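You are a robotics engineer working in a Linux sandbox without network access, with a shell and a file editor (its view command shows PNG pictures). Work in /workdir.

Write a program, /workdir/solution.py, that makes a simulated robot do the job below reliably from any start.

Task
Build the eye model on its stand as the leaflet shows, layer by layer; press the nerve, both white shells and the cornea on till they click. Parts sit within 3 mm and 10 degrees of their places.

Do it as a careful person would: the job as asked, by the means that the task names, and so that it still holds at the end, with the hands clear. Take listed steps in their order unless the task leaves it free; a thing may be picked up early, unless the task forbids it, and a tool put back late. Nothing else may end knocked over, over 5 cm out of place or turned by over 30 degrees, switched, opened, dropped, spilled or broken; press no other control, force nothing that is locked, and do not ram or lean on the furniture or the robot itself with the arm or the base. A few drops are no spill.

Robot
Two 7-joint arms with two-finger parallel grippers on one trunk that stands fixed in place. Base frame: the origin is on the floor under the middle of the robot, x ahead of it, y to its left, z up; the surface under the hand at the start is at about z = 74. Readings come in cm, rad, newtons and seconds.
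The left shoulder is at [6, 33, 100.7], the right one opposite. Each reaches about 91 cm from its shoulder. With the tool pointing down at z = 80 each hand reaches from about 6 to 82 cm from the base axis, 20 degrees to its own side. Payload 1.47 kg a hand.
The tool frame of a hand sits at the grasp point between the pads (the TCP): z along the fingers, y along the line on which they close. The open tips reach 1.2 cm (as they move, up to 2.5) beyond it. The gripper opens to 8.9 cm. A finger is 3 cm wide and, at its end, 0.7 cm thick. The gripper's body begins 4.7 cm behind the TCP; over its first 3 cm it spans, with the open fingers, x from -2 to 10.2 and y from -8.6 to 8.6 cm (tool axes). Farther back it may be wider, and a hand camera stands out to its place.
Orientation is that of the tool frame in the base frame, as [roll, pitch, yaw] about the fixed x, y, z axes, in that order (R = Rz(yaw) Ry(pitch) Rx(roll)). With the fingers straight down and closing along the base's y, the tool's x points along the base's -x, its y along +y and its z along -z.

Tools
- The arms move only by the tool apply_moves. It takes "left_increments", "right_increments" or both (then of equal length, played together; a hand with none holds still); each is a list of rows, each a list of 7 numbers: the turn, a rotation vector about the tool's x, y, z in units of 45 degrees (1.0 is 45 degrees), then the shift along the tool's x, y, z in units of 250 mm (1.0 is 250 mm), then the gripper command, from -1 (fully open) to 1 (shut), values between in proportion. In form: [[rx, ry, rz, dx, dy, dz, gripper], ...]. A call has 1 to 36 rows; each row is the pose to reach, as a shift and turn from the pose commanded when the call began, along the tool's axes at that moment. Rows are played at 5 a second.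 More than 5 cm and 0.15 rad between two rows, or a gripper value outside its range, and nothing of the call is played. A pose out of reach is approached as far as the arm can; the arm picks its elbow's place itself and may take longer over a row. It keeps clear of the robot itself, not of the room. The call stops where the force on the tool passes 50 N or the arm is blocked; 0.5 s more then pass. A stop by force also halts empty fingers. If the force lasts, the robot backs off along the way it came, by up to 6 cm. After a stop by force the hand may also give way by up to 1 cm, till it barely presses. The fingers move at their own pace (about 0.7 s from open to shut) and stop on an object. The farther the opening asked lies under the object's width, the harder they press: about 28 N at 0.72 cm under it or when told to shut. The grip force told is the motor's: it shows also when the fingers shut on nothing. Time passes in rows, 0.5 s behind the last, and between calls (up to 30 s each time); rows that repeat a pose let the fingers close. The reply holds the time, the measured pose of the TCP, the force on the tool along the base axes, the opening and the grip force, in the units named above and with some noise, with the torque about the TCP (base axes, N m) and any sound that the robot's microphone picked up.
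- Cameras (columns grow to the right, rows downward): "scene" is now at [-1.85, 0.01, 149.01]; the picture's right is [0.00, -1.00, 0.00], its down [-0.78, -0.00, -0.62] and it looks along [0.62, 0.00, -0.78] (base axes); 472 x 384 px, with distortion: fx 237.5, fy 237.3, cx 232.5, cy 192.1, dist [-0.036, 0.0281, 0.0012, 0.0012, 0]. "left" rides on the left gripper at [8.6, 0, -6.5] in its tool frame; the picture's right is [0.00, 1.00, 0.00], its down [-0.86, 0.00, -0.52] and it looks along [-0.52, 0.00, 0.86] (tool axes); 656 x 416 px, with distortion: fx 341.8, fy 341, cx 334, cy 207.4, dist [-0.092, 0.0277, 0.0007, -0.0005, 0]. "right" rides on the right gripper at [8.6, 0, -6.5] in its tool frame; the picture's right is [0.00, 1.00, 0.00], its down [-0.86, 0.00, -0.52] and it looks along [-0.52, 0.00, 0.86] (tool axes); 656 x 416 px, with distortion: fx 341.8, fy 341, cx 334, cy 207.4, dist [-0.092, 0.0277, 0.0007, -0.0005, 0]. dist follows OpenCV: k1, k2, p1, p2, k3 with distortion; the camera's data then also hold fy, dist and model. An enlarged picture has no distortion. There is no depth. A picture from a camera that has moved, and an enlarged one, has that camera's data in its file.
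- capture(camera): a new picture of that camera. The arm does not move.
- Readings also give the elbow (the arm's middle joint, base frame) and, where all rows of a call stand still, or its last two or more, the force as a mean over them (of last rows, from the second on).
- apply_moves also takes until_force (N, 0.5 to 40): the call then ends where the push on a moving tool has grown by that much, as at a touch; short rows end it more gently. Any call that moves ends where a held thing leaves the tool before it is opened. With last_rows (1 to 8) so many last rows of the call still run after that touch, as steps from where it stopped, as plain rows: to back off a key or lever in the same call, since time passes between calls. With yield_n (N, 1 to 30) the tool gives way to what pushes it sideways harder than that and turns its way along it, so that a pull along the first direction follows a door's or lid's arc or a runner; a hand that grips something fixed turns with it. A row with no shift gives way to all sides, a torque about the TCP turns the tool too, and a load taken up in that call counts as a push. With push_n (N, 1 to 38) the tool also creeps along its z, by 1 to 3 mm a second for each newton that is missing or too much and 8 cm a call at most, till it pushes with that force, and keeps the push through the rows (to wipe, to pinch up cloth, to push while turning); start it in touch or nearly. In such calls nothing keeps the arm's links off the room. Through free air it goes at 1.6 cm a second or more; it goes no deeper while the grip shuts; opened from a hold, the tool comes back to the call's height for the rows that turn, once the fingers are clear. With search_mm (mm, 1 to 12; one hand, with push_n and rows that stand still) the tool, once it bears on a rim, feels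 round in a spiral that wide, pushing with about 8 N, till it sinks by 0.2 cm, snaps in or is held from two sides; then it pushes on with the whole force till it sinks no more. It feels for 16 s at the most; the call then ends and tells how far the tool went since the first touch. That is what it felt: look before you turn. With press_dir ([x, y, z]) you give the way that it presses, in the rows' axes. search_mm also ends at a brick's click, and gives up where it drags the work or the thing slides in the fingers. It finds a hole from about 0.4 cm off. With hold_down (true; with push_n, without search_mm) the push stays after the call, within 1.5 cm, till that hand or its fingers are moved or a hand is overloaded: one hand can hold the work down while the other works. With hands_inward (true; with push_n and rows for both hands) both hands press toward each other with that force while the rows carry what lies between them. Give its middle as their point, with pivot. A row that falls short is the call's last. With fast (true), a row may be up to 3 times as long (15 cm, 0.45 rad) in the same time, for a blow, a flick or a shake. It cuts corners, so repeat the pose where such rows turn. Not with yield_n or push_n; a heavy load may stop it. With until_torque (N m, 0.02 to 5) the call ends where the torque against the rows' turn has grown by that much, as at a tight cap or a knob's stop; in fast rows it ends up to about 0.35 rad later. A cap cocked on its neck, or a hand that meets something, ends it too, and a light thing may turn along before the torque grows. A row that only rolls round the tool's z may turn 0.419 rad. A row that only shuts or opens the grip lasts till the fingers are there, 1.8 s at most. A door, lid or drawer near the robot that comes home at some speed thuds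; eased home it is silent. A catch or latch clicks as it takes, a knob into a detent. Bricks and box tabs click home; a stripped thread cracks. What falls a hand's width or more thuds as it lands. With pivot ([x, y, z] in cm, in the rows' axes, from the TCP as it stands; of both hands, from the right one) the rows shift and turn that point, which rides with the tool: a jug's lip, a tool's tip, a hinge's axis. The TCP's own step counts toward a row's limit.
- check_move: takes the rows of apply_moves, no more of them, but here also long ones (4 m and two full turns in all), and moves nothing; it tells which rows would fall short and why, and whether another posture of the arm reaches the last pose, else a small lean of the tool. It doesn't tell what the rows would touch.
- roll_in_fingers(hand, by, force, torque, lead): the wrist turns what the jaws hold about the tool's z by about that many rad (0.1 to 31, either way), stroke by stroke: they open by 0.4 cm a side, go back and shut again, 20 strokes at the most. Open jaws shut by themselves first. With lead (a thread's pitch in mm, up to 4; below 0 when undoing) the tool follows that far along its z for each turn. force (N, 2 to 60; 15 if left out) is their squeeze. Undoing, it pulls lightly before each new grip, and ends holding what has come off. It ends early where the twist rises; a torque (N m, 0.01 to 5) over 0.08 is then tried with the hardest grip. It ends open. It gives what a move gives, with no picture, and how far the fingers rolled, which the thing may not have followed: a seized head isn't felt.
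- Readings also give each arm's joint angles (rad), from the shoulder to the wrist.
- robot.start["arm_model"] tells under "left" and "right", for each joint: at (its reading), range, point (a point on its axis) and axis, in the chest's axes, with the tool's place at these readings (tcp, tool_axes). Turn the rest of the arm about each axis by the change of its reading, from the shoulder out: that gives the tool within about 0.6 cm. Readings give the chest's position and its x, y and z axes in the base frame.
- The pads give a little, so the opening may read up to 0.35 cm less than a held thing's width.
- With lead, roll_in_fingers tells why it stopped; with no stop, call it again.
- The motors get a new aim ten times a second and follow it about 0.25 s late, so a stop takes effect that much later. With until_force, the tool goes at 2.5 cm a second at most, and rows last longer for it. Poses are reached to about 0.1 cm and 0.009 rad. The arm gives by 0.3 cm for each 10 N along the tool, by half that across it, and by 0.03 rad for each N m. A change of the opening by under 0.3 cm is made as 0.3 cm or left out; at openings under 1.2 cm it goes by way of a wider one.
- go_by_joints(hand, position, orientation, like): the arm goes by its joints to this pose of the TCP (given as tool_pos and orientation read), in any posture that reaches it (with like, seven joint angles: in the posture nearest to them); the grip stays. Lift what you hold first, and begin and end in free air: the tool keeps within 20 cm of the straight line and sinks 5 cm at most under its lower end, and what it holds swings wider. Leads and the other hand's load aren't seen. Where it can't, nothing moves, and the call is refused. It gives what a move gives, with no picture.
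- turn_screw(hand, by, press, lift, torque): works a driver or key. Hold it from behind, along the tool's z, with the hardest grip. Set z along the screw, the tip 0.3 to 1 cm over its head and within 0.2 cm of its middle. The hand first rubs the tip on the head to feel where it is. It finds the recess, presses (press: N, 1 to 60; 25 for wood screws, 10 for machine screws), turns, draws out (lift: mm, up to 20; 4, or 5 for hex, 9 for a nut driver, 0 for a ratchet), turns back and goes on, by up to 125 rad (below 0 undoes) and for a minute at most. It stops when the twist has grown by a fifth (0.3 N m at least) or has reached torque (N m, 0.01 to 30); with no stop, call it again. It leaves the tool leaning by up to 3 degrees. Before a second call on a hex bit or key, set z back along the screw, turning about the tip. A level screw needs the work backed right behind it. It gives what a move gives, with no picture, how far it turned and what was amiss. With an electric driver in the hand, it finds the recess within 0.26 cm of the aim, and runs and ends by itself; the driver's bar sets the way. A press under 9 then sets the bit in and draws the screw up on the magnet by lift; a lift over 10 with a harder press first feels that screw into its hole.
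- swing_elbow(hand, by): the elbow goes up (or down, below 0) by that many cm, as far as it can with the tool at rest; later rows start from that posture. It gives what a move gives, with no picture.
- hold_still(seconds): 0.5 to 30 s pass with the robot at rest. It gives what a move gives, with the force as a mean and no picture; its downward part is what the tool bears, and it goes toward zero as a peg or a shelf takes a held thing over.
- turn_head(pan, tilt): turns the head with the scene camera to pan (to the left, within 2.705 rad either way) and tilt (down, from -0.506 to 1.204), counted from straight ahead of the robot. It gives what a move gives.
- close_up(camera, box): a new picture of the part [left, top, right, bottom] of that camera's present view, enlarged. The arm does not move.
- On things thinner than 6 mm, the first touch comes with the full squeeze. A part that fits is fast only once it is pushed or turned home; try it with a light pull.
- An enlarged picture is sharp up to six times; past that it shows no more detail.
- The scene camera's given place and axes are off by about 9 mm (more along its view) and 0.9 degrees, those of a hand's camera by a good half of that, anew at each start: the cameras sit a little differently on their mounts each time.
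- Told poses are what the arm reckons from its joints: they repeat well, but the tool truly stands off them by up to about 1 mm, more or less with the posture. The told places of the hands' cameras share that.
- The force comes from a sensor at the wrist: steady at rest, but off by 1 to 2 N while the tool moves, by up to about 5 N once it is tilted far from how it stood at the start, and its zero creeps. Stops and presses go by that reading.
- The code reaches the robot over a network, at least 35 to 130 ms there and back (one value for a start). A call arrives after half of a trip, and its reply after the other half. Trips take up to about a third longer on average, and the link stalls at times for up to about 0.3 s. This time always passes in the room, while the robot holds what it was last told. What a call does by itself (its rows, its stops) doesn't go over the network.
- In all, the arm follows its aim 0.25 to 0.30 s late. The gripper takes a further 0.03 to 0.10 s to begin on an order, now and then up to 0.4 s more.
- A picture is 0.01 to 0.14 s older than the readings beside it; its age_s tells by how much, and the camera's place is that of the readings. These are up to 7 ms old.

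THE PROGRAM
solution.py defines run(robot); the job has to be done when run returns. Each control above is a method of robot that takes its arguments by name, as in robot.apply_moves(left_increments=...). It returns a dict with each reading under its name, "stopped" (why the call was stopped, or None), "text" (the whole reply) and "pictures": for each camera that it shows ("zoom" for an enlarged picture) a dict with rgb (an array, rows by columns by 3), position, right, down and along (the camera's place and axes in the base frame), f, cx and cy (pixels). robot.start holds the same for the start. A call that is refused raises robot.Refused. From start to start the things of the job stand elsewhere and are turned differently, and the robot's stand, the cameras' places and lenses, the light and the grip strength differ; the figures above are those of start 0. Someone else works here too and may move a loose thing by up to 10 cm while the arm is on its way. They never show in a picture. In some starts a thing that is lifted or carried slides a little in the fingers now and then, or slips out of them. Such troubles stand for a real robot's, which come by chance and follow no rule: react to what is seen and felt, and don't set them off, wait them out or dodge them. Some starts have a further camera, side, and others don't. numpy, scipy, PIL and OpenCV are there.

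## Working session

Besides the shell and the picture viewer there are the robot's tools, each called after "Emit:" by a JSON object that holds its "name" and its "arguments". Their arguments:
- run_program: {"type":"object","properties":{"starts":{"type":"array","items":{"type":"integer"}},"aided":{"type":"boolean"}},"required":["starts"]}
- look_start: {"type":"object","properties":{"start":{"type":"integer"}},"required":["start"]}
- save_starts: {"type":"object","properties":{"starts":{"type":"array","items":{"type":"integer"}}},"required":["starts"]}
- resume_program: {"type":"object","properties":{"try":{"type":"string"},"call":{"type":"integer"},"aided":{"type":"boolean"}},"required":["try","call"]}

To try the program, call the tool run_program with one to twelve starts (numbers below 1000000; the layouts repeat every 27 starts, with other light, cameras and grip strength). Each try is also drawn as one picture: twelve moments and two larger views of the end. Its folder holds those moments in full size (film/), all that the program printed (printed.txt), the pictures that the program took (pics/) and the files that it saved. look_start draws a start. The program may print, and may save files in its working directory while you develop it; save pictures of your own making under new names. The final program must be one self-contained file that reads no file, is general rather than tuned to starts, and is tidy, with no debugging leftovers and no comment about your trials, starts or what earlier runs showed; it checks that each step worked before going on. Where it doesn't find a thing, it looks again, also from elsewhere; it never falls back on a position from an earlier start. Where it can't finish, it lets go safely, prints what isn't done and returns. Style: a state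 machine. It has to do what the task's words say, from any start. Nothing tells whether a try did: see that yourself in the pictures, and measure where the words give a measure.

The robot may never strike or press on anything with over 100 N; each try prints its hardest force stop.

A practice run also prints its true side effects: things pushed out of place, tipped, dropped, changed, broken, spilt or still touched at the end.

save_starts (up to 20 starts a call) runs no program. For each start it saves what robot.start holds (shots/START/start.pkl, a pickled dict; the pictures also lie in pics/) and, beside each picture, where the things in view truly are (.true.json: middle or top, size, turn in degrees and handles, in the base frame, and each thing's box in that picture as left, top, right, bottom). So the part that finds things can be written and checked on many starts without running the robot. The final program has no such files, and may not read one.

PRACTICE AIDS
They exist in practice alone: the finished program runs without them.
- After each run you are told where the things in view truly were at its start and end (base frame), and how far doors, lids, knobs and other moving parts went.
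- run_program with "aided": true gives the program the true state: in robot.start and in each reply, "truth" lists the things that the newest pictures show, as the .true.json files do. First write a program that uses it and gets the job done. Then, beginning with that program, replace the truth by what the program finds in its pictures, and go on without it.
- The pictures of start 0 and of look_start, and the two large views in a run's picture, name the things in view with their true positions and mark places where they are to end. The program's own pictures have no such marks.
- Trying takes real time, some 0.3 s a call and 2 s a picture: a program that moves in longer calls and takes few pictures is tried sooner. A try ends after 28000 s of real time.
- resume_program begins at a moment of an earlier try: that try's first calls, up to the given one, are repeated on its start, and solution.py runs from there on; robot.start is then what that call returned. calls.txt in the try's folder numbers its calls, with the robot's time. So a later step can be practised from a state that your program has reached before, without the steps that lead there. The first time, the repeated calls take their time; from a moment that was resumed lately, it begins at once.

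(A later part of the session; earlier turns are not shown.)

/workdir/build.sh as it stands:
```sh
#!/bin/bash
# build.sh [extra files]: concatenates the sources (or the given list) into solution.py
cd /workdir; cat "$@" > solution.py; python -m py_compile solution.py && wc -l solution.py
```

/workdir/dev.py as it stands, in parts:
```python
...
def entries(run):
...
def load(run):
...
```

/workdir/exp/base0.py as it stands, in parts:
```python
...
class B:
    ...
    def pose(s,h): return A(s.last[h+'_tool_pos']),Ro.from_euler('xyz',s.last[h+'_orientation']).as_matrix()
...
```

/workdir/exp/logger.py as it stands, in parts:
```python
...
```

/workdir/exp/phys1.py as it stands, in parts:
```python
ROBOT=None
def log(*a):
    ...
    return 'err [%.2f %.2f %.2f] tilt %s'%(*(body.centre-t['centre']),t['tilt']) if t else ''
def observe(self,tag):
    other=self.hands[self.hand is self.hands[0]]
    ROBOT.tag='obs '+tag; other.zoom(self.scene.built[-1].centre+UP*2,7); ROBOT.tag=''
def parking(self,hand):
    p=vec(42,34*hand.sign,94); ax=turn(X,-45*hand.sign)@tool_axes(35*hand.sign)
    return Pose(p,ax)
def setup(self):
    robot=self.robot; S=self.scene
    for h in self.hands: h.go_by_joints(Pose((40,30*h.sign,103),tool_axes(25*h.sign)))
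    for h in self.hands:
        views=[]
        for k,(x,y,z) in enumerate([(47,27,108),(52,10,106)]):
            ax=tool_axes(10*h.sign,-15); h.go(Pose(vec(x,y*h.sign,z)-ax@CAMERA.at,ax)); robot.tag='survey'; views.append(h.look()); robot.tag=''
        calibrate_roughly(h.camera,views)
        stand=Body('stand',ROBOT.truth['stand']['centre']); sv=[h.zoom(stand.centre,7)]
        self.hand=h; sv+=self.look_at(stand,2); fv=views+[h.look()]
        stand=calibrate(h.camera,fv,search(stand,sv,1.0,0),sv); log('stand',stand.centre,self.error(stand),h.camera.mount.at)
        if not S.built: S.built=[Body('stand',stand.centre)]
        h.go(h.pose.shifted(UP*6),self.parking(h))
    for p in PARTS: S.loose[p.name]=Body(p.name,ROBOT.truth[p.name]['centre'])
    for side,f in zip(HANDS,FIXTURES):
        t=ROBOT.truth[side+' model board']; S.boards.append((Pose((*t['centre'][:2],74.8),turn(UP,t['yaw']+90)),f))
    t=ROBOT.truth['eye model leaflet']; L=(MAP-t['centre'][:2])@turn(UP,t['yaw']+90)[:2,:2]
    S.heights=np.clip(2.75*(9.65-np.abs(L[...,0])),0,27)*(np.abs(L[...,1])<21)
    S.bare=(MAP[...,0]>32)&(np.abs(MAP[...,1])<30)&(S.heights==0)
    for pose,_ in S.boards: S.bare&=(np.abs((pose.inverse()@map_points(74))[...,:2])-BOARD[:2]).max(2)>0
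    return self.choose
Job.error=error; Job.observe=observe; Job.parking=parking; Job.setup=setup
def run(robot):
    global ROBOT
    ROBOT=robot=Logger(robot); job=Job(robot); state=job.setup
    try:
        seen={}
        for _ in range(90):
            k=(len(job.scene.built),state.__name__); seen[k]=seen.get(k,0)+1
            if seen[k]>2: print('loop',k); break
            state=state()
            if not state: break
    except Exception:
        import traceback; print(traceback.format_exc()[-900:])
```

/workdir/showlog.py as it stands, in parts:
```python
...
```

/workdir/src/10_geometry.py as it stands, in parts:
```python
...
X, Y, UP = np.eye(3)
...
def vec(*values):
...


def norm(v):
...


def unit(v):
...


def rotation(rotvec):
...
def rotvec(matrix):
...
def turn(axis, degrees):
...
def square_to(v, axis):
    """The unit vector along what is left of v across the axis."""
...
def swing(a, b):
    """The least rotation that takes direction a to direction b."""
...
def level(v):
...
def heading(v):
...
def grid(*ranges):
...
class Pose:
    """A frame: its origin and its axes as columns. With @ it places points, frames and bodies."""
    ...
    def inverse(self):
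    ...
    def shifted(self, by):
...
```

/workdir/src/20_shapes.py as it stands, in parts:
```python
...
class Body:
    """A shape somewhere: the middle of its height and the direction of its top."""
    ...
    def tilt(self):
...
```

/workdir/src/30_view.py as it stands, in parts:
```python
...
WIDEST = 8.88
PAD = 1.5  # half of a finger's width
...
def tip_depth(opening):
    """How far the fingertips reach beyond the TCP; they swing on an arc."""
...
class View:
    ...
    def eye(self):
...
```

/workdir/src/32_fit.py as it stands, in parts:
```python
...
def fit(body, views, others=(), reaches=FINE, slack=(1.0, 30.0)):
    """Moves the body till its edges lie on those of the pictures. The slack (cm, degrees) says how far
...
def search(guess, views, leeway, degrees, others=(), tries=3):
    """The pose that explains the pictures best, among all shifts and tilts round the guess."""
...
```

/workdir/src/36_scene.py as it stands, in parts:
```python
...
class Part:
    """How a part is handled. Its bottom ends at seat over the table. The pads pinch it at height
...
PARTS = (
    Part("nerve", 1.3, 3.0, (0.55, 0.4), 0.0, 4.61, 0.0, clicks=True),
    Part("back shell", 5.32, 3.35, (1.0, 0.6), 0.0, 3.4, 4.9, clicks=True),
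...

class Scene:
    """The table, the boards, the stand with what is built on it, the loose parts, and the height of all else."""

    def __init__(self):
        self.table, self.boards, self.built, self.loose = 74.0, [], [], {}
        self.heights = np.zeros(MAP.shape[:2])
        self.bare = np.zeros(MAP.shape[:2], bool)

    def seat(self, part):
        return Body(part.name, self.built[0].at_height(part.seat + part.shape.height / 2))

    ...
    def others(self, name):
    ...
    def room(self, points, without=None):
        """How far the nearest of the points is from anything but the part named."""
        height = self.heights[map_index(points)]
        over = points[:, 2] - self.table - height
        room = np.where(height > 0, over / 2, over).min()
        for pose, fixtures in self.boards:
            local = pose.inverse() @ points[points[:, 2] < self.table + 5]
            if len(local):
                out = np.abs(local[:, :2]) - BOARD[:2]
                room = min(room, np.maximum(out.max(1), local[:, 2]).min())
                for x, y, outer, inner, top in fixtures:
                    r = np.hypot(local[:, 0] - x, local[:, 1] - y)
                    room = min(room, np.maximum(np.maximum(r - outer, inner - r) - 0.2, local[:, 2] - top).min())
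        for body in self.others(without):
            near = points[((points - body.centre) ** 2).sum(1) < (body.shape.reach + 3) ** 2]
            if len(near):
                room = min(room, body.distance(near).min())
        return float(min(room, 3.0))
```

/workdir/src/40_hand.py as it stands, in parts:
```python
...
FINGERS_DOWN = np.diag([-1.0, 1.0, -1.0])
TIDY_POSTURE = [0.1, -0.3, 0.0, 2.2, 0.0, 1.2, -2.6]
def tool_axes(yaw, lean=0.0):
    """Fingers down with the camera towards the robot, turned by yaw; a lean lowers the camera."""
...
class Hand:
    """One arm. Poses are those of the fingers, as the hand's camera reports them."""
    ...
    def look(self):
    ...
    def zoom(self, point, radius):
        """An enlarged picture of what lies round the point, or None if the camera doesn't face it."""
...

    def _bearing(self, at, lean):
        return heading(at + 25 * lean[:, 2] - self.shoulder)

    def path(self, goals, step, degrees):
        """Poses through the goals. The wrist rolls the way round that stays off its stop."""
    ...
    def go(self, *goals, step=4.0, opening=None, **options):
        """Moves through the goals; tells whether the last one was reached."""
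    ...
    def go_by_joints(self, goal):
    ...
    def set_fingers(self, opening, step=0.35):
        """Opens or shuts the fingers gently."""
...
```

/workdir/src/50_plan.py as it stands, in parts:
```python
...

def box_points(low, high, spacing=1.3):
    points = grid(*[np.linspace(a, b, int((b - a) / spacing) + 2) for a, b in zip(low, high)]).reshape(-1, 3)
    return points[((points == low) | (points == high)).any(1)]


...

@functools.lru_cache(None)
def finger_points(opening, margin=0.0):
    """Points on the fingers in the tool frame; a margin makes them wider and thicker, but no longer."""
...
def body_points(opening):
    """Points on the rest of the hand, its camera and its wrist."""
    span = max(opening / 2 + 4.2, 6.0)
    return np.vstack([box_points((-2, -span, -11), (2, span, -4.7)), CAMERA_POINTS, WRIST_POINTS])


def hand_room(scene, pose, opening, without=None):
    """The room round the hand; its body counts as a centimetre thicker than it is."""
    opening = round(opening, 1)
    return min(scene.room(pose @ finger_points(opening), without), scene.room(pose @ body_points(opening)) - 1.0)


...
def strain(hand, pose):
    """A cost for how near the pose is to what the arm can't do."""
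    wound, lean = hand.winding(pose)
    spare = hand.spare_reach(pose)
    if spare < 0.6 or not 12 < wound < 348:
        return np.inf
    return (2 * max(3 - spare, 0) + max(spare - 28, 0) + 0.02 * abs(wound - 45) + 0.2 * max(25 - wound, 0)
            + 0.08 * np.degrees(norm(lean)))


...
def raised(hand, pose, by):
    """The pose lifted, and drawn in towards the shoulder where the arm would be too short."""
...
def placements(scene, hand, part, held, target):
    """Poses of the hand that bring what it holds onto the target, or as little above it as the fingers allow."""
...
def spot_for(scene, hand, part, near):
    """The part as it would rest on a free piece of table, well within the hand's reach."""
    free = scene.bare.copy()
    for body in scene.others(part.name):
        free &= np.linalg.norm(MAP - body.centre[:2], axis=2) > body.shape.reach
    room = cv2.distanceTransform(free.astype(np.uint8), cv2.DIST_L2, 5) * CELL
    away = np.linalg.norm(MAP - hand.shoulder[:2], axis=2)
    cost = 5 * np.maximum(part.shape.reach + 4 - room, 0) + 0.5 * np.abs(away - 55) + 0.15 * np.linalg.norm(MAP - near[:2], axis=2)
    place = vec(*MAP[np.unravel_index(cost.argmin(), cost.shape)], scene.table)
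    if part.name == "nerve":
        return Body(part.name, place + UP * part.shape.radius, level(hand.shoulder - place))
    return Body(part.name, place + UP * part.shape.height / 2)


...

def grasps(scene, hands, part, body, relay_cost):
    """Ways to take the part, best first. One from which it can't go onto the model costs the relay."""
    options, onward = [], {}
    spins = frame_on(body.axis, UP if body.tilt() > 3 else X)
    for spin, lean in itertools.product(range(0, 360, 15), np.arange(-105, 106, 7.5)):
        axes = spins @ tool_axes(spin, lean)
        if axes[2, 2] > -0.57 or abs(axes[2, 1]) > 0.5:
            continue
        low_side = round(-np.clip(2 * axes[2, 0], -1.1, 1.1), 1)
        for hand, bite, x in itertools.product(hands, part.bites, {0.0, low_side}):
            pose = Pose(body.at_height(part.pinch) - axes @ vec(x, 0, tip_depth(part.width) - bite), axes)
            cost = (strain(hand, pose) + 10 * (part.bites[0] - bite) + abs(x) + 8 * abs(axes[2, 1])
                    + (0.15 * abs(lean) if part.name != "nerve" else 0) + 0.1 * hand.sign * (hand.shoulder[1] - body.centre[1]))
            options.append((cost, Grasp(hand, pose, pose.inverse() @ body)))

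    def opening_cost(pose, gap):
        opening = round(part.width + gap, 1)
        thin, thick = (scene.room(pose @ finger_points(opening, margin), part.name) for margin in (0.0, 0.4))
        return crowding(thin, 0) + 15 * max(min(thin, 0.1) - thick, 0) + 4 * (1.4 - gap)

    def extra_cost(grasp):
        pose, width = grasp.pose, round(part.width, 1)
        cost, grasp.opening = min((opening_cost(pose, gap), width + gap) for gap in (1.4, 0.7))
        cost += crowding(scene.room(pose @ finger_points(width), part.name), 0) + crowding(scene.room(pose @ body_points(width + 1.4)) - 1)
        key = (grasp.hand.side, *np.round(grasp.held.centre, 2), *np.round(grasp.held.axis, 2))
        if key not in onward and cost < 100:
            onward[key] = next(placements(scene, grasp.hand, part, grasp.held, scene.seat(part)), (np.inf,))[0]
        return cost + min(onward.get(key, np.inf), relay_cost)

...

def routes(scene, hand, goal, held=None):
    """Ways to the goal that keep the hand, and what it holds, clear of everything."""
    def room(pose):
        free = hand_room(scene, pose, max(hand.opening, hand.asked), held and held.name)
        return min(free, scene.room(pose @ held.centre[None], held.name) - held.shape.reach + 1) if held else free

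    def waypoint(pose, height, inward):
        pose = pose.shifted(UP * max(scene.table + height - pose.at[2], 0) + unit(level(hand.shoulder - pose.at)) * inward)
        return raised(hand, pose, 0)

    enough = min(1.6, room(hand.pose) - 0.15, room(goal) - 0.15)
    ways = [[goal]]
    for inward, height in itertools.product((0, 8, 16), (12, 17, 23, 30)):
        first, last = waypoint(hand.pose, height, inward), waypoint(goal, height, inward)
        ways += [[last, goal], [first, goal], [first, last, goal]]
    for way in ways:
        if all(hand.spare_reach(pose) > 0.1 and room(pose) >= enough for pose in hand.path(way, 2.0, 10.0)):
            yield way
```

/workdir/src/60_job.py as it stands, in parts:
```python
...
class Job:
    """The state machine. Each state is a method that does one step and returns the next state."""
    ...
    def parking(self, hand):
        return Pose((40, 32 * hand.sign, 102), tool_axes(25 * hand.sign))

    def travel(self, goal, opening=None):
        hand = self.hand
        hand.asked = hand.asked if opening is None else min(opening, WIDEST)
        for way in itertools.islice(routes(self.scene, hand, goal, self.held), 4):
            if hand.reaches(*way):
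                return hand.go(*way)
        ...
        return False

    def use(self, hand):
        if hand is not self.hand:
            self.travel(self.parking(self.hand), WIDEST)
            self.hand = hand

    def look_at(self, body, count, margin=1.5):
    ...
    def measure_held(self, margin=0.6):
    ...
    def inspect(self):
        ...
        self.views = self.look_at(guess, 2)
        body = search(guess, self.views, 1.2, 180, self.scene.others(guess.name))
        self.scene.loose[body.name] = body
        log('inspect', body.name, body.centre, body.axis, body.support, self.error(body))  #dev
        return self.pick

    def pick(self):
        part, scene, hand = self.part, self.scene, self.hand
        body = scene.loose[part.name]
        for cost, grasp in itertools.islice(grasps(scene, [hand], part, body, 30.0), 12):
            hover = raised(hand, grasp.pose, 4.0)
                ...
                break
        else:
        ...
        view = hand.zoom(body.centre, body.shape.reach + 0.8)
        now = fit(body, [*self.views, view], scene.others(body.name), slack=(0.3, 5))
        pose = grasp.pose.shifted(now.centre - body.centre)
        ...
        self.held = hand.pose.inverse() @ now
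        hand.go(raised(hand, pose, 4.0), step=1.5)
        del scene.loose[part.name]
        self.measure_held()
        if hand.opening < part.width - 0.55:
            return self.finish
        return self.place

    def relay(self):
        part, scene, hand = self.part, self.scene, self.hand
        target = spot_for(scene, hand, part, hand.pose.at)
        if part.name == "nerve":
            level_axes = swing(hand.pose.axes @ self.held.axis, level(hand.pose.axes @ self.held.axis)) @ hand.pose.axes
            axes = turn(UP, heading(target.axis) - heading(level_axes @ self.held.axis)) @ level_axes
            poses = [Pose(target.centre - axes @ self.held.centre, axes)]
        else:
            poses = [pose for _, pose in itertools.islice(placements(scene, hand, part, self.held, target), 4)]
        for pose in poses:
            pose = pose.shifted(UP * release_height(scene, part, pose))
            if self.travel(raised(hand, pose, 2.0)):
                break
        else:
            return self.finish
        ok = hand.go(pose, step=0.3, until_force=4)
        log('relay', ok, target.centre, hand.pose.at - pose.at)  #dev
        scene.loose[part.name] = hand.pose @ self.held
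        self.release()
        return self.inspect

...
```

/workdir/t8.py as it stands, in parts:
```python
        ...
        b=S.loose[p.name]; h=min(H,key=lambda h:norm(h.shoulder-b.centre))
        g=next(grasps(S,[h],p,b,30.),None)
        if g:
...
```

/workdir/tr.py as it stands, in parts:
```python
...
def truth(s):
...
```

```bash
cd /workdir && cat > kin.py <<'E'
from dev import *
from scipy.optimize import least_squares
st=pickle.load(open('shots/0/start.pkl','rb')); M=st['arm_model']['left']; CH=vec(0,0,100.69)
def fk(q):
    P=Pose(); el=None
    for k in range(7):
        p=vec(*M['point'][k]); R=rotation(vec(*M['axis'][k])*(q[k]-M['at'][k])); P=P@Pose(p-R@p,R)
        if k==3: el=P@p+CH
    return (P@Pose(M['tcp'],np.array(M['tool_axes']).T)).shifted(CH),el
def track(q,poses,w=np.ones(7)):
    q=np.array(q,float); out=[]
    for g in poses:
        for _ in range(6):
            P,_=fk(q); e=np.r_[(g.at-P.at)/100,rotvec(g.axes@P.axes.T)]
            J=np.zeros((6,7))
            for k in range(7):
                d=q.copy(); d[k]+=1e-4; Q,_=fk(d); J[:,k]=np.r_[(Q.at-P.at)/100,rotvec(Q.axes@P.axes.T)]/1e-4
            q+=J.T@np.linalg.solve(J@J.T+1e-5*np.eye(6),e)
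        out.append(q.copy())
    return np.array(out)
class R: start=st
def sim(q,*goals):
    h=Hand(R,'left'); h.pose=fk(q)[0]; h.joints=q; return track(q,h.path(list(goals),3,6))
if __name__=='__main__':
    # compare with the real controller
    prev=None
    for run in ('007_start27','007_start29','005_start27'):
      prev=None
      for e in entries(run):
        if e['call'] in('apply_moves','go_by_joints'):
            q=vec(*e['read']['left_joint angles'])
            if prev is not None and e['call']=='apply_moves' and norm(q-prev)>.5:
                P0=fk(prev)[0]; poses=[P0@Pose(vec(*r[3:6])*25,rotation(vec(*r[:3])*np.pi/4)) for r in e['kw']['left_increments']]
                print(e['n'],q,track(prev,poses)[-1],e['read']['left_elbow'])
            prev=q
E
python kin.py
```

```text
3 [ 0.28  0.23 -0.24  1.66  0.1   1.52 -2.94] [ 0.3   0.23 -0.26  1.65  0.11  1.53 -2.95] [17.5, 31.01, 128.1]
5 [ 0.4   0.56 -0.1   1.22  0.17  1.6  -2.67] [ 0.42  0.56 -0.13  1.22  0.19  1.6  -2.68] [24.7, 25.62, 122.7]
9 [ 0.74  0.35 -0.03  1.84  0.02  0.95 -2.44] [ 0.72  0.35 -0.01  1.84  0.01  0.95 -2.44] [17.19, 23.11, 126.41]
12 [ 0.85  0.45 -0.15  1.7   0.08  1.   -1.41] [ 0.88  0.45 -0.18  1.7   0.09  1.   -1.43] [18.0, 20.39, 124.79]
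15 [ 0.87 -0.36 -1.24  2.37  0.44  1.19 -3.06] [ 0.41 -0.16 -0.83  2.35  0.62  1.3  -3.22] [4.1, 42.88, 128.71]
32 [ 2.5  -0.49 -2.24  1.94 -0.48  0.95 -2.12] [ 1.07  0.56 -1.03  1.93  0.58  0.98 -2.84] [21.89, 39.7, 125.0]
35 [ 2.67 -0.46 -2.42  1.9  -0.38  0.93 -1.14] [ 2.69 -0.46 -2.44  1.89 -0.36  0.93 -1.15] [22.31, 37.39, 125.2]
39 [ 2.01 -0.83 -2.06  2.56 -0.1  -0.46 -0.95] [ 1.99 -0.86 -2.02  2.56 -0.02 -0.45 -1.04] [20.22, 52.11, 118.5]
71 [ 3.06 -1.19 -1.99  2.46  0.42 -1.15 -1.17] [ 3.21 -0.96 -2.19  2.49  0.35 -1.06 -0.86] [34.3, 30.51, 109.6]
3 [ 0.28  0.23 -0.24  1.65  0.11  1.52 -2.94] [ 0.3   0.23 -0.26  1.65  0.11  1.53 -2.95] [17.49, 31.02, 128.1]
5 [ 0.41  0.56 -0.1   1.22  0.17  1.59 -2.67] [ 0.42  0.56 -0.13  1.23  0.19  1.59 -2.68] [24.59, 25.59, 122.73]
9 [ 0.57  0.06 -0.06  2.23  0.01  0.85 -2.38] [ 0.6   0.07 -0.09  2.22  0.01  0.85 -2.37] [12.1, 29.49, 129.6]
12 [ 0.61  0.16 -0.09  2.11  0.02  0.87 -1.32] [ 0.63  0.16 -0.1   2.11  0.02  0.87 -1.32] [14.3, 27.8, 128.8]
15 [ 0.86 -0.37 -1.23  2.38  0.43  1.19 -3.05] [ 0.37 -0.15 -0.79  2.35  0.63  1.31 -3.23] [3.91, 42.89, 128.7]
32 [ 1.08  0.4  -1.06  2.1   0.46  0.89 -2.59] [ 1.04  0.37 -1.01  2.11  0.41  0.87 -2.56] [16.59, 22.92, 126.59]
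35 [ 1.18  0.58 -1.2   2.04  0.66  0.98 -1.67] [ 1.17  0.59 -1.2   2.03  0.67  0.99 -1.68] [17.28, 18.62, 124.22]
39 [ 1.45  0.56 -1.26  2.52  2.72  0.52 -2.27] [ 1.41  0.5  -1.23  2.52  2.74  0.51 -2.34] [13.0, 16.89, 124.71]
47 [ 1.95  0.24 -2.36  2.44  0.9   1.25 -3.06] [ 1.9   0.24 -2.31  2.43  0.9   1.26 -3.07] [8.2, 28.6, 130.1]
48 [ 2.66  0.15 -3.06  2.41  0.75  1.22 -3.06] [ 1.94  0.13 -2.41  2.33  0.77  1.43 -3.35] [7.0, 32.99, 130.41]
3 [ 0.27  0.22 -0.23  1.66  0.11  1.52 -2.94] [ 0.29  0.23 -0.25  1.65  0.11  1.52 -2.95] [17.3, 31.11, 128.2]
11 [ 0.4   0.56 -0.09  1.22  0.17  1.59 -2.67] [ 0.42  0.56 -0.12  1.22  0.19  1.6  -2.68] [24.7, 25.59, 122.67]
19 [ 0.74  0.48 -0.07  1.77  0.04  0.9  -2.32] [ 0.73  0.47 -0.06  1.78  0.03  0.89 -2.31] [19.59, 21.09, 124.3]
22 [ 0.42 -0.5  -0.38  2.38 -0.19  1.24 -2.56] [ 0.42 -0.5  -0.38  2.38 -0.19  1.24 -2.56] [-1.99, 38.79, 128.8]
```

```bash
cd /workdir && cat > t9.py <<'E'
from kin import *
park=Pose((42,30,100),tool_axes(25))
for like in ([0.1,-0.3,0,2.2,0,1.2,-2.6],[-0.9,.5,1.2,2,-.5,1.2,-2.4],[-0.7,.6,1.0,2,-.7,1.2,-2.4]):
    q0=sim(like,park)[-1]; print('park',q0,fk(q0)[1])
    q=q0
    for name,g in [('far',Pose((75,35,78),tool_axes(30,8))),('stand far',Pose((66,-7,86),tool_axes(10,8))),('near',Pose((45,20,77),tool_axes(180))),('stand near',Pose((48,11,84),tool_axes(10))),('mid',Pose((60,10,78),tool_axes(100))),('park',park)]*2:
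        Q=sim(q,g); q=Q[-1]; print('  ',name,q,'maxstep %.2f'%np.abs(np.diff(Q,axis=0)).max(),fk(q)[1])
    qp=sim(q0,Pose((56,26,84),tool_axes(100)))[-1]
    for at in ((46,4,95),(52,4,95)):
      for yaw,lean in ((-60,90),(-90,90),(-75,90),(90,-90),(120,-90),(105,-90)):
        Q=sim(qp,Pose((50,20,95),tool_axes(yaw)),Pose(at,tool_axes(yaw,lean))); print('  give',at,yaw,lean,Q[-1],'maxstep %.2f'%np.abs(np.diff(Q,axis=0)).max(),'max',np.abs(Q).max(0)[[0,2,4,6]],fk(Q[-1])[1])
E
python t9.py
```

```text
park [ 0.09 -0.39 -0.01  2.33 -0.    1.2  -2.62] [ -0.18  33.64 129.8 ]
   far [ 0.03  0.89 -0.06  1.3  -0.03  0.83 -2.6 ] maxstep 0.14 [ 32.08  32.55 115.03]
   stand far [ 0.6   0.97  0.04  0.91 -0.14  1.16 -2.3 ] maxstep 0.12 [ 28.32  17.55 112.9 ]
   near [ 0.88  0.23 -0.53  2.46  0.24  0.5   0.14] maxstep 0.10 [ 15.07  26.21 128.21]
   stand near [ 0.63  0.2  -0.15  2.2   0.04  0.75 -2.52] maxstep 0.09 [ 15.17  27.28 128.42]
   mid [ 0.72  0.66 -0.37  1.72  0.31  0.81 -1.19] maxstep 0.08 [ 23.72  20.07 120.81]
   park [ 0.62 -0.44 -0.46  2.32 -0.2   1.22 -2.44] maxstep 0.10 [  0.71  39.7  129.2 ]
   far [ 0.3   0.95 -0.47  1.29  0.4   0.87 -2.82] maxstep 0.14 [ 32.1   27.39 113.86]
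   stand far [ 0.81  1.   -0.4   0.91  0.26  1.17 -2.45] maxstep 0.12 [ 26.35  14.68 112.34]
   near [ 1.49  0.47 -1.11  2.42  0.75  0.64 -0.22] maxstep 0.10 [ 12.01  18.08 125.73]
   stand near [ 1.14  0.25 -0.67  2.19  0.22  0.77 -2.64] maxstep 0.09 [ 13.63  24.28 128.1 ]
   mid [ 1.03  0.8  -0.76  1.7   0.67  0.93 -1.4 ] maxstep 0.09 [ 21.35  14.64 118.39]
   park [ 1.15 -0.65 -0.86  2.3  -0.49  1.34 -2.17] maxstep 0.17 [  3.52  48.4  126.04]
  give (46, 4, 95) -60 90 [ 0.73  0.01 -0.4   2.69  2.37  1.25  0.3 ] maxstep 0.25 max [0.73 0.4  2.37 2.38] [ 11.22  31.09 129.93]
  give (46, 4, 95) -90 90 [ 0.26  0.27 -0.15  2.36  1.69  1.55  0.52] maxstep 0.13 max [0.34 0.18 1.69 1.86] [ 18.63  30.42 127.52]
  give (46, 4, 95) -75 90 [ 0.47  0.13 -0.28  2.55  2.    1.4   0.43] maxstep 0.16 max [0.48 0.29 2.   2.12] [ 14.55  30.27 129.07]
  give (46, 4, 95) 90 -90 [ 0.08  0.27  0.04  2.36  1.67  1.5  -2.63] maxstep 0.13 max [0.14 0.14 1.67 2.63] [ 18.78  31.78 127.54]
  give (46, 4, 95) 120 -90 [ 0.5   0.01 -0.17  2.69  2.37  1.25 -2.84] maxstep 0.23 max [0.5  0.17 2.37 2.84] [ 11.23  31.17 129.93]
  give (46, 4, 95) 105 -90 [ 0.27  0.13 -0.08  2.55  1.99  1.38 -2.72] maxstep 0.16 max [0.28 0.12 1.99 2.72] [ 14.69  31.01 129.09]
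  give (52, 4, 95) -60 90 [ 0.56  0.16 -0.28  2.5   2.32  1.26  0.38] maxstep 0.23 max [0.58 0.29 2.32 2.38] [ 15.04  29.08 128.77]
  give (52, 4, 95) -90 90 [ 0.16  0.41 -0.06  2.14  1.67  1.53  0.59] maxstep 0.13 max [0.34 0.13 1.67 1.86] [ 22.36  30.7  125.44]
  give (52, 4, 95) -75 90 [ 0.33  0.27 -0.17  2.35  1.97  1.4   0.5 ] maxstep 0.16 max [0.39 0.2  1.97 2.12] [ 18.49  29.63 127.49]
  give (52, 4, 95) 90 -90 [-0.01  0.41  0.13  2.14  1.63  1.47 -2.56] maxstep 0.13 max [0.14 0.14 1.63 2.56] [ 22.55  32.55 125.42]
  give (52, 4, 95) 120 -90 [ 0.36  0.16 -0.08  2.5   2.31  1.24 -2.78] maxstep 0.22 max [0.38 0.1  2.31 2.78] [ 15.31  29.98 128.8 ]
  give (52, 4, 95) 105 -90 [ 0.15  0.27  0.02  2.35  1.95  1.36 -2.66] maxstep 0.16 max [0.19 0.12 1.95 2.66] [ 18.72  30.99 127.52]
park [-2.05  0.61  2.32  2.3  -0.45  1.31 -2.21] [  2.97  47.14 126.7 ]
   far [-2.97 -0.91  2.87  1.3   0.19  0.84 -2.72] maxstep 1.06 [ 32.09  29.9  114.67]
   stand far [-2.44 -0.98  2.96  0.91  0.06  1.16 -2.38] maxstep 0.12 [ 27.29  16.1  112.81]
   near [-1.93 -0.3   2.29  2.45  0.46  0.54 -0.01] maxstep 0.10 [ 13.93  23.04 127.59]
   stand near [-2.24 -0.21  2.72  2.2   0.13  0.76 -2.58] maxstep 0.09 [ 14.44  25.86 128.32]
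   mid [-2.25 -0.72  2.56  1.71  0.5   0.86 -1.3 ] maxstep 0.08 [ 22.46  17.17 119.78]
   park [-2.23  0.53  2.45  2.31 -0.34  1.26 -2.31] maxstep 0.11 [  1.82  43.95 128.05]
   far [-2.71 -1.03  2.46  1.27  0.63  0.94 -2.93] maxstep 0.17 [ 32.09  24.77 112.41]
   stand far [-2.23 -1.06  2.5   0.9   0.48  1.21 -2.54] maxstep 0.12 [ 25.44  13.18 111.42]
   near [-1.5  -0.72  1.85  2.38  1.03  0.84 -0.4 ] maxstep 0.10 [  9.55  12.18 121.66]
   stand near [-1.76 -0.32  2.21  2.19  0.36  0.79 -2.75] maxstep 0.09 [ 12.38  21.79 127.51]
   mid [-2.   -0.9   2.21  1.68  0.84  1.01 -1.49] maxstep 0.09 [ 20.26  12.17 116.46]
   park [-0.77 -0.54  0.71  2.31  0.36  1.27 -2.95] maxstep 0.38 [  0.12  22.52 127.92]
  give (46, 4, 95) -60 90 [-1.22 -0.45  1.59  2.74  2.54  1.52  0.59] maxstep 0.15 max [2.07 2.14 2.54 1.69] [  6.52  19.27 127.09]
  give (46, 4, 95) -90 90 [-2.05 -0.49  2.11  2.37  1.88  1.87  0.58] maxstep 0.12 max [2.07 2.14 1.88 1.51] [ 17.44  20.83 125.33]
  give (46, 4, 95) -75 90 [-1.75 -0.34  1.92  2.58  2.12  1.63  0.54] maxstep 0.23 max [2.07 2.14 2.12 1.51] [ 12.88  22.63 127.73]
  give (46, 4, 95) 90 -90 [-1.2   1.41  1.48  2.46  0.52  0.37 -2.09] maxstep 0.17 max [2.01 2.11 0.52 2.09] [ 21.33  58.18 104.78]
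  give (46, 4, 95) 120 -90 [-0.96  1.33  1.17  2.72 -0.68 -0.79 -1.02] maxstep 0.41 max [1.99 2.09 0.68 1.48] [ 26.5   53.97 105.76]
  give (46, 4, 95) 105 -90 [-1.24  1.67  1.38  2.67 -0.21 -0.13 -1.58] maxstep 0.22 max [2.   2.1  0.44 1.58] [20.25 58.83 96.74]
  give (52, 4, 95) -60 90 [-1.58 -0.51  1.85  2.55  2.51  1.54  0.64] maxstep 0.14 max [2.07 2.14 2.51 1.69] [ 11.16  17.4  125.51]
  give (52, 4, 95) -90 90 [-2.22 -0.62  2.22  2.16  1.93  1.91  0.66] maxstep 0.10 max [2.22 2.22 1.93 1.51] [ 21.18  20.01 122.75]
  give (52, 4, 95) -75 90 [-1.96 -0.52  2.07  2.38  2.17  1.72  0.64] maxstep 0.12 max [2.07 2.14 2.17 1.51] [ 16.53  19.3  124.92]
  give (52, 4, 95) 90 -90 [-1.02  1.14  1.36  2.2   0.88  0.63 -2.31] maxstep 0.17 max [2.01 2.11 0.88 2.31] [ 24.47  53.46 111.91]
  give (52, 4, 95) 120 -90 [-0.98  1.46  1.24  2.54 -0.66 -0.59 -1.05] maxstep 0.41 max [1.99 2.09 0.66 1.48] [ 26.45  54.57 102.25]
  give (52, 4, 95) 105 -90 [-1.15  1.67  1.44  2.47 -0.05 -0.02 -1.68] maxstep 0.22 max [2.   2.1  0.44 1.68] [22.74 57.34 97.03]
park [-2.23  0.52  2.45  2.31 -0.34  1.26 -2.31] [  1.79  43.86 128.08]
   far [-2.72 -1.02  2.46  1.27  0.63  0.93 -2.93] maxstep 0.17 [ 32.09  24.82 112.44]
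   stand far [-2.24 -1.06  2.51  0.9   0.48  1.21 -2.53] maxstep 0.12 [ 25.46  13.21 111.44]
   near [-1.5  -0.72  1.85  2.38  1.03  0.83 -0.4 ] maxstep 0.10 [  9.59  12.27 121.74]
   stand near [-1.76 -0.32  2.21  2.19  0.36  0.79 -2.74] maxstep 0.09 [ 12.41  21.84 127.53]
   mid [-2.01 -0.9   2.21  1.68  0.83  1.01 -1.49] maxstep 0.09 [ 20.28  12.22 116.5 ]
   park [-0.77 -0.54  0.72  2.31  0.36  1.27 -2.95] maxstep 0.40 [  0.13  22.47 127.9 ]
   far [-0.42  1.01  0.64  1.26 -0.74  0.97 -2.26] maxstep 0.19 [ 31.98  41.09 112.74]
   stand far [ 0.3   1.08  0.73  0.88 -0.77  1.29 -2.08] maxstep 0.12 [ 31.42  21.41 110.94]
   near [-0.13  0.21  0.43  2.46 -0.19  0.49  0.46] maxstep 0.11 [ 17.08  32.21 128.3 ]
   stand near [-0.45  0.33  0.96  2.18 -0.38  0.8  -2.21] maxstep 0.09 [ 19.04  34.48 127.4 ]
   mid [ 0.02  0.68  0.45  1.72 -0.38  0.83 -0.75] maxstep 0.10 [ 28.08  30.33 120.46]
   park [-0.47 -0.44  0.48  2.32  0.21  1.22 -2.81] maxstep 0.20 [ -0.32  27.08 129.17]
  give (46, 4, 95) -60 90 [-0.81  0.03  1.13  2.69  2.37  1.23  0.29] maxstep 0.17 max [2.25 2.35 2.37 1.87] [ 11.52  31.88 129.92]
  give (46, 4, 95) -90 90 [-0.94  0.57  1.14  2.36  1.42  1.06  0.52] maxstep 0.11 max [2.25 2.35 1.42 1.48] [ 20.38  44.47 124.09]
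  give (46, 4, 95) -75 90 [-0.82  0.25  1.03  2.54  1.91  1.19  0.36] maxstep 0.13 max [2.25 2.35 1.91 1.67] [ 16.03  37.15 128.4 ]
  give (46, 4, 95) 90 -90 [-2.18 -0.41  2.25  2.37  1.83  1.79 -2.59] maxstep 0.15 max [2.21 2.34 1.83 2.59] [ 17.72  23.24 126.25]
  give (46, 4, 95) 120 -90 [-1.1   1.66  1.34  2.78 -0.24 -0.65 -1.58] maxstep 0.16 max [2.2  2.32 0.31 1.58] [23.84 56.5  96.78]
  give (46, 4, 95) 105 -90 [-1.22  1.65  1.6   2.59  0.97 -0.1  -2.56] maxstep 0.20 max [2.21 2.33 1.03 2.56] [21.03 58.6  98.5 ]
  give (52, 4, 95) -60 90 [-0.86  0.4   1.15  2.46  2.22  0.97  0.15] maxstep 0.18 max [2.25 2.35 2.22 1.87] [ 18.4   39.97 126.83]
  give (52, 4, 95) -90 90 [-2.3  -0.57  2.31  2.15  1.89  1.85  0.64] maxstep 0.18 max [2.3  2.35 1.89 1.48] [ 21.37  21.6  123.49]
  give (52, 4, 95) -75 90 [-0.9   0.6   1.15  2.32  1.73  0.9   0.37] maxstep 0.11 max [2.25 2.35 1.73 1.67] [ 21.22  44.31 123.63]
  give (52, 4, 95) 90 -90 [-2.41 -0.51  2.45  2.15  1.83  1.78 -2.52] maxstep 0.15 max [2.41 2.45 1.83 2.52] [ 21.58  23.62 124.25]
  give (52, 4, 95) 120 -90 [-1.07  1.78  1.47  2.6   0.04 -0.5  -1.84] maxstep 0.19 max [2.2  2.32 0.58 1.84] [24.31 55.53 94.16]
  give (52, 4, 95) 105 -90 [-2.02 -0.46  2.14  2.38  2.13  1.67 -2.53] maxstep 0.19 max [2.21 2.33 2.13 2.53] [ 16.82  20.86 125.62]
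```

```bash
cd /workdir
python - <<'E'
s=open('/workdir/src/40_hand.py').read()
s=s.replace('''    def _bearing(self''','''    def wrist_bend(self, pose):
        """How far the tool is bent down from the line of the forearm, as a sine. Near 0 the wrist flips over."""
        arm = pose.at - 24.68 * pose.axes[:, 2] - self.shoulder
        out = unit(level(arm))
        arm -= 7.6 * square_to(out, pose.axes[:, 2])
        length = np.clip(norm(arm), 6, 65)
        pitch = np.arccos((length ** 2 + 314) / (70.2 * length)) - np.arctan2(arm[2], arm @ out) + 0.22
        return -pose.axes[:, 2] @ (out * np.sin(pitch) + UP * np.cos(pitch))

    def _bearing(self''')
open('/workdir/src/40_hand.py','w').write(s)

s=open('/workdir/src/36_scene.py').read()
s=s.replace('Part("nerve", 1.3, 3.0, (0.55, 0.4), 0.0, 4.61, 0.0, clicks=True)','Part("nerve", 1.3, 3.5, (0.75,), 0.0, 4.61, 0.0, clicks=True)')
s=s.replace('''

class Scene:''','''LYING_NERVE = Part("nerve", 1.3, 0.9, (0.55, 0.4), 0.0, 4.61, 0.0)


def hand_boxes(opening):
    """The hand without its fingers, as boxes in the tool frame: body, camera and wrist."""
    span = max(opening / 2 + 4.2, 6.0)
    return np.array([[(-2, -span, -11), (2, span, -4.7)], [(2, -3, -10), (10.2, 3, -4.7)], [(-4.4, -4.4, -30), (4.4, 4.4, -11)]])


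class Scene:''')
s=s.replace('''        self.bare = np''','''        self.giver = None
        self.bare = np''')
s=s.replace('''        for body in self.others(without):''','''        if self.giver:
            half = self.giver.opening / 2 + 1.5
            local = self.giver.pose.inverse() @ points
            for low, high in (*hand_boxes(self.giver.opening), [(-PAD, -half, -4.7), (PAD, half, tip_depth(self.giver.opening))]):
                room = min(room, np.maximum(low - local, local - high).max(1).min())
        for body in self.others(without):''')
open('/workdir/src/36_scene.py','w').write(s)

s=open('/workdir/src/50_plan.py').read()
a=s.index('def box_points'); b=s.index('@functools.lru_cache(None)\ndef finger_points')
s=s[:a]+s[b:]
a=s.index('    span = max(opening / 2 + 4.2'); b=s.index('\n\ndef hand_room')
s=s[:a]+'''    faces = []
    for low, high in hand_boxes(opening):
        points = grid(*[np.linspace(a, b, int((b - a) / 1.8) + 2) for a, b in zip(low, high)]).reshape(-1, 3)
        faces.append(points[((points == low) | (points == high)).any(1)])
    return np.vstack(faces)
'''+s[b:]
s=s.replace('''    if spare < 0.6 or not 12 < wound < 348:
        return np.inf
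    return (2 * max(3 - spare, 0) + max(spare - 28, 0) + 0.02''','''    if spare < 0.6 or not 12 < wound < 348:
        return np.inf
    return (2 * max(3 - spare, 0) + 100 * max(0.35 - hand.wrist_bend(pose), 0) + 0.02''')
s=s.replace('''    if part.name == "nerve":
        return Body(part.name, place + UP * part.shape.radius, level(hand.shoulder - place))
''','')
s=s.replace('''def grasps(scene, hands, part, body, relay_cost):
    """Ways to take the part, best first. One from which it can't go onto the model costs the relay."""
    options, onward = [], {}''','''def grasps(scene, hand, part, body, relay_cost=25.0):
    """Ways to take the part, best first. One from which it can't go onto the model costs the relay."""
    options, onward = [], {}
    leans = np.arange(67.5, 113, 7.5) if part is LYING_NERVE else np.arange(-52.5, 53, 7.5)
    leans = np.concatenate([leans, -leans]) if part is LYING_NERVE else leans''')
s=s.replace("np.arange(-105, 106, 7.5))","leans)")
s=s.replace("for hand, bite, x in itertools.product(hands, part.bites, {0.0, low_side}):","for bite, x in itertools.product(part.bites, {0.0, 0.0 if part is LYING_NERVE else low_side}):")
s=s.replace('''            cost = (strain(hand, pose) + 10 * (part.bites[0] - bite) + abs(x) + 8 * abs(axes[2, 1])
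                    + (0.15 * abs(lean) if part.name != "nerve" else 0) + 0.1 * hand.sign * (hand.shoulder[1] - body.centre[1]))''','''            cost = (strain(hand, pose) + 10 * (part.bites[0] - bite) + abs(x) + 8 * abs(axes[2, 1])
                    + 0.15 * abs(abs(lean) - np.abs(leans).mean() * (part is LYING_NERVE)))''')
s=s.replace('''        key = (grasp.hand''','''        if part is LYING_NERVE:
            return cost
        key = (grasp.hand''')
s=s.replace('''def routes(''','''def offering(scene, hand, held):
    """The pose in which the hand holds the nerve upright for the other one."""
    upright = swing(FINGERS_DOWN @ held.axis, UP) @ FINGERS_DOWN
    axes = turn(UP, -90 * hand.sign - heading(upright[:, 2])) @ upright
    return Pose(vec(48, 2 * hand.sign, scene.table + 13 - 7 * min(axes[2, 0], 0)) - axes @ held.centre, axes)


def routes(''')
open('/workdir/src/50_plan.py','w').write(s)

s=open('/workdir/src/60_job.py').read()
s=s.replace('''        return Pose((40, 32 * hand.sign, 102), tool_axes(25 * hand.sign))
''','''        return Pose((42, 32 * hand.sign, 100), tool_axes(25 * hand.sign))

    def park(self, hand):
        self.travel(self.parking(hand), WIDEST, hand)
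        if abs(hand.joints[2]) > 0.3 or abs(hand.joints[4]) > 1:
            hand.go_by_joints(self.parking(hand))
            log('tidied', hand.joints)  #dev
''')
s=s.replace('''    def travel(self, goal, opening=None):
        hand = self.hand
''','''    def travel(self, goal, opening=None, hand=None):
        hand = hand or self.hand
''')
s=s.replace("routes(self.scene, hand, goal, self.held), 4)","routes(self.scene, hand, goal, self.held if hand is self.hand else None), 2)")
s=s.replace('''        if hand is not self.hand:
            self.travel(self.parking(self.hand), WIDEST)
            self.hand = hand
''','''        if hand is not self.hand or abs(hand.joints[2]) > 0.6:
            self.park(self.hand)
        self.hand = hand
''')
s=s.replace('''        body = search(guess, self.views, 1.2, 180, self.scene.others(guess.name))
''','''        body = search(guess, self.views, 0.6 if self.scene.giver else 1.2, 0 if self.scene.giver else 180, self.scene.others(guess.name))
''')
s=s.replace('''  #dev
        return self.pick
''','''  #dev
        return self.pick if body.support > 0.45 or self.scene.giver else self.refind
''')
s=s.replace('''        for cost, grasp in itertools.islice(grasps(scene, [hand], part, body, 30.0), 12):''','''        if part.name == "nerve" and body.tilt() > 45:
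            part = LYING_NERVE
        for cost, grasp in itertools.islice(grasps(scene, hand, part, body), 12):''')
s=s.replace('''        now = fit(body, [*self.views''','''        if fit(body, [view], scene.others(body.name), slack=(0.15, 3)).support < 0.6 * body.support:
            return self.refind
        now = fit(body, [*self.views''')
s=s.replace('''        hand.go(raised(hand, pose, 4.0), step=1.5)
        del scene.loose[part.name]
        self.measure_held()
        if hand.opening < part.width - 0.55:
            return self.finish
        return self.place
''','''        del scene.loose[part.name]
        if scene.giver:
            self.observe('taken')  #dev
            giver, scene.giver = scene.giver, None
            giver.set_fingers(part.width + 1.5)
            giver.go(giver.pose.shifted(-8 * giver.pose.axes[:, 2]))
            self.park(giver)
        else:
            hand.go(raised(hand, pose, 4.0), step=1.5)
        self.measure_held()
        if hand.opening < part.width - 0.55:
            self.held = None
            return self.refind
        return self.hand_over if part is LYING_NERVE else self.place

    def hand_over(self):
        scene, giver = self.scene, self.hand
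        if not self.travel(offering(scene, giver, self.held)):
            return self.finish
        self.measure_held()
        log('offer', giver.joints)  #dev
        scene.loose["nerve"], scene.giver = giver.pose @ self.held, giver
        self.hand, self.held = self.hands[giver is self.hands[0]], None
        return self.inspect
''')
a=s.index('        if part.name == "nerve":\n            level_axes'); b=s.index('        for pose in poses:')
s=s[:a]+s[b:].replace("for pose in poses:","for _, pose in itertools.islice(placements(scene, hand, part, self.held, target), 8):",1)
open('/workdir/src/60_job.py','w').write(s)

s=open('/workdir/exp/phys1.py').read()
a=s.index('def observe'); b=s.index('def setup')
s=s[:a]+'''def observe(self,tag):
    other=self.hands[self.hand is self.hands[0]]
    ROBOT.tag='obs '+tag
    if self.scene.giver: other.look()
    else: other.zoom(self.scene.built[-1].centre+UP*2,7)
    ROBOT.tag=''
def parking(self,hand):
    return Pose(vec(45,30*hand.sign,94),turn(X,-25*hand.sign)@tool_axes(45*hand.sign))
def refind(self):
    n=self.part.name; self.travel(Pose((50,15*self.hand.sign,100),tool_axes(15*self.hand.sign)),WIDEST); self.hand.look()
    self.scene.loose[n]=Body(n,ROBOT.truth[n]['centre']); log('refind',self.scene.loose[n].centre); return self.choose
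'''+s[b:]
s=s.replace("Job.setup=setup","Job.setup=setup; Job.refind=refind").replace("seen[k]>2","seen[k]>3")
open('/workdir/exp/phys1.py','w').write(s)
s=open('/workdir/t8.py').read()
s=s.replace("g=next(grasps(S,[h],p,b,30.),None)","g=next(grasps(S,h,LYING_NERVE if p.name=='nerve' else p,b),None)")
open('/workdir/t8.py','w').write(s)
E
python t8.py 12 | cut -c1-330
cat > t9.py <<'E'
from kin import *
q0=sim(TIDY_POSTURE,Pose((42,30,100),tool_axes(25)))[-1]; h=Hand(R,'left')
for g in [Pose(vec(45,30,94),turn(X,-25)@tool_axes(45)),Pose((45,20,77),tool_axes(180)),Pose((75,35,78),tool_axes(30,8)),Pose((50,5,78),tool_axes(20,20))]:
    q=sim(q0,g)[-1]; print(q,np.sin(q[5])*np.cos(q[4]),h.wrist_bend(g))
E
python t9.py
```

```text
[(('005_start27', 'nerve'), (array([59.1 , 24.78, 75.66]), array([-0.82,  0.57,  0.  ]), 0.8553110548937229))]
27 ner t90 c4 l7 r82 w153 RELAY|bac t0 c0 l0 r0 w38 p0 d0.0|cho t11 c4 l11 r0 w76 p2 d0.3|ret t16 c8 l9 r7 w29 p5 d0.5|vit t1 c7 l1 r0 w44 p7 d0.9|len t0 c1 l0 r0 w50 p1 d0.1|rin t26 c10 l3 r23 w187 p3 d0.1|iri t1 c3 l1 r0 w51 p2 d0.3|fro t11 c2 l11 r0 w23 p0 d0.0|cor t1 c1 l1 r0 w79 p0 d0.0 7.1s
28 ner t90 c3 l0 r90 w127 RELAY|bac t0 c0 l0 r0 w41 p0 d0.0|cho t0 c3 l0 r0 w51 p3 d0.3|ret t0 c3 l0 r0 w44 p3 d0.4|vit t1 c7 l1 r0 w46 p7 d0.9|len t0 c1 l0 r0 w48 p1 d0.1|rin t1 c1 l1 r0 w41 p1 d0.0|iri t0 c3 l0 r0 w51 p3 d0.3|fro t0 c32 l0 r0 w51 p0 d0.0|cor t1 c1 l1 r0 w49 p0 d0.0 5.6s
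29 ner t90 c5 l0 r90 w178 RELAY|bac t0 c0 l0 r0 w40 p0 d0.0|cho t0 c3 l0 r0 w39 p2 d0.3|ret t38 c32 l1 r38 w26 RELAY|vit t1 c7 l1 r0 w47 p7 d0.9|len t0 c1 l0 r0 w50 p1 d0.1|rin t0 c0 l0 r0 w30 p0 d0.0|iri t1 c3 l1 r0 w39 p2 d0.3|fro t16 c2 l16 r0 w101 p0 d0.0|cor t0 c0 l0 r0 w43 p0 d0.0 5.9s
30 ner t90 c3 l0 r90 w55 RELAY|bac t0 c3 l8 r7 w38 p1 d0.0|cho t0 c6 l0 r0 w44 p2 d0.3|ret t0 c3 l0 r0 w49 p3 d0.4|vit t1 c7 l1 r0 w45 p7 d0.9|len t0 c1 l0 r0 w46 p1 d0.1|rin t1 c0 l1 r0 w41 p0 d0.0|iri t0 c2 l0 r0 w48 p2 d0.3|fro t0 c0 l0 r0 w33 p0 d0.0|cor t1 c1 l1 r0 w40 p0 d0.0 5.4s
31 ner t88 c3 l2 r90 w89 RELAY|bac t0 c2 l0 r0 w40 p0 d0.0|cho t0 c3 l0 r0 w45 p3 d0.3|ret t0 c3 l0 r0 w40 p3 d0.4|vit t7 c9 l7 r0 w33 p7 d0.9|len t0 c1 l0 r0 w43 p1 d0.1|rin t1 c0 l1 r0 w45 p0 d0.0|iri t0 c2 l0 r0 w40 p2 d0.3|fro t12 c1 l12 r0 w67 p0 d0.0|cor t10 c3 l10 r0 w42 p0 d0.0 8.0s
32 ner t90 c4 l0 r90 w171 RELAY|bac t0 c0 l0 r0 w48 p0 d0.0|cho t27 c11 l20 r7 w144 p5 d0.5|ret t0 c3 l0 r0 w50 p3 d0.4|vit t1 c8 l1 r0 w32 p7 d0.9|len t1 c1 l1 r0 w61 p1 d0.1|rin t1 c2 l1 r0 w111 p0 d0.0|iri t1 c3 l1 r0 w43 p2 d0.3|fro t3 c1 l3 r0 w41 p0 d0.0|cor t0 c5 l0 r0 w261 p0 d0.0 8.2s
34 nerve NONE|bac t45 c19 l7 r52 w20 p6 d0.0|cho t0 c9 l7 r8 w39 p7 d0.5|ret t3 c7 l5 r8 w39 p5 d0.5|vit t0 c7 l0 r0 w51 p7 d0.9|len t0 c1 l0 r0 w41 p1 d0.1|rin t22 c7 l7 r15 w200 p2 d0.0|iri t0 c9 l7 r8 w41 p7 d0.4|fro t11 c6 l4 r15 w24 p3 d0.2|cor t0 c0 l0 r0 w44 p0 d0.0 7.7s
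36 ner t90 c5 l0 r90 w92 RELAY|bac t0 c0 l0 r0 w43 p0 d0.0|cho t0 c3 l0 r0 w42 p2 d0.3|ret t32 c32 l6 r38 w24 RELAY|vit t13 c11 l13 r0 w120 p8 d0.9|len t1 c3 l1 r0 w43 p3 d0.1|rin t1 c3 l1 r0 w167 p0 d0.0|iri t1 c2 l1 r0 w42 p2 d0.3|fro t0 c12 l0 r0 w46 p2 d0.0|cor t12 c6 l5 r7 w104 p3 d0.1 12.2s
37 ner t90 c2 l0 r90 w23 RELAY|bac t55 c17 l15 r45 w19 p6 d0.0|cho t0 c3 l0 r0 w43 p2 d0.3|ret t0 c3 l0 r0 w47 p3 d0.4|vit t1 c7 l1 r0 w52 p7 d0.9|len t0 c1 l0 r0 w44 p1 d0.1|rin t0 c1 l0 r0 w103 p0 d0.0|iri t1 c3 l1 r0 w42 p2 d0.3|fro t0 c0 l0 r0 w48 p0 d0.0|cor t1 c1 l1 r0 w41 p0 d0.0 5.0s
38 nerve NONE|bac t0 c0 l0 r0 w39 p0 d0.0|cho t0 c3 l0 r0 w35 p2 d0.3|ret t0 c3 l0 r0 w45 p3 d0.4|vit t1 c7 l1 r0 w38 p7 d0.9|len t1 c1 l1 r0 w26 p1 d0.1|rin t1 c1 l1 r0 w23 p0 d0.0|iri t1 c2 l1 r0 w48 p2 d0.3|fro t12 c3 l12 r0 w59 p0 d0.0|cor t35 c54 l20 r15 w14 p3 d0.2 6.7s
39 ner t90 c1 l0 r90 w22 RELAY|bac t0 c0 l0 r0 w41 p0 d0.0|cho t0 c3 l0 r0 w51 p2 d0.3|ret t0 c3 l0 r0 w44 p3 d0.4|vit t1 c7 l1 r0 w47 p7 d0.9|len t0 c1 l0 r0 w50 p1 d0.1|rin t26 c3 l26 r0 w66 p0 d0.0|iri t3 c3 l3 r0 w38 p2 d0.3|fro t0 c17 l0 r0 w38 p0 d0.0|cor t0 c0 l0 r0 w42 p0 d0.0 5.9s
40 ner t114 c3 l17 r97 w92 RELAY|bac t0 c0 l0 r0 w46 p0 d0.0|cho t0 c8 l7 r8 w30 p5 d0.5|ret t4 c10 l4 r8 w23 p5 d0.5|vit t1 c7 l1 r0 w48 p7 d0.9|len t0 c1 l0 r0 w48 p1 d0.1|rin t1 c0 l1 r0 w49 p0 d0.0|iri t1 c2 l1 r0 w45 p2 d0.3|fro t0 c0 l0 r0 w52 p0 d0.0|cor t0 c0 l0 r0 w42 p0 d0.0 6.4s
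[ 0.08 -0.19 -0.21  2.36  0.45  1.08 -2.72] 0.793446252929058 0.7777768016827101
[ 0.02  0.2   0.29  2.47 -0.12  0.49  0.41] 0.4632239736326636 0.45002310499289877
[ 0.03  0.89 -0.06  1.3  -0.03  0.83 -2.6 ] 0.738908608848053 0.7261502728432707
[ 0.39  0.4   0.23  2.17 -0.82  0.52 -1.48] 0.33695838541679396 0.3138611965314427
```

```bash
cd /workdir && ./build.sh src/*.py exp/logger.py exp/phys1.py
```

```text
1382 solution.py
```

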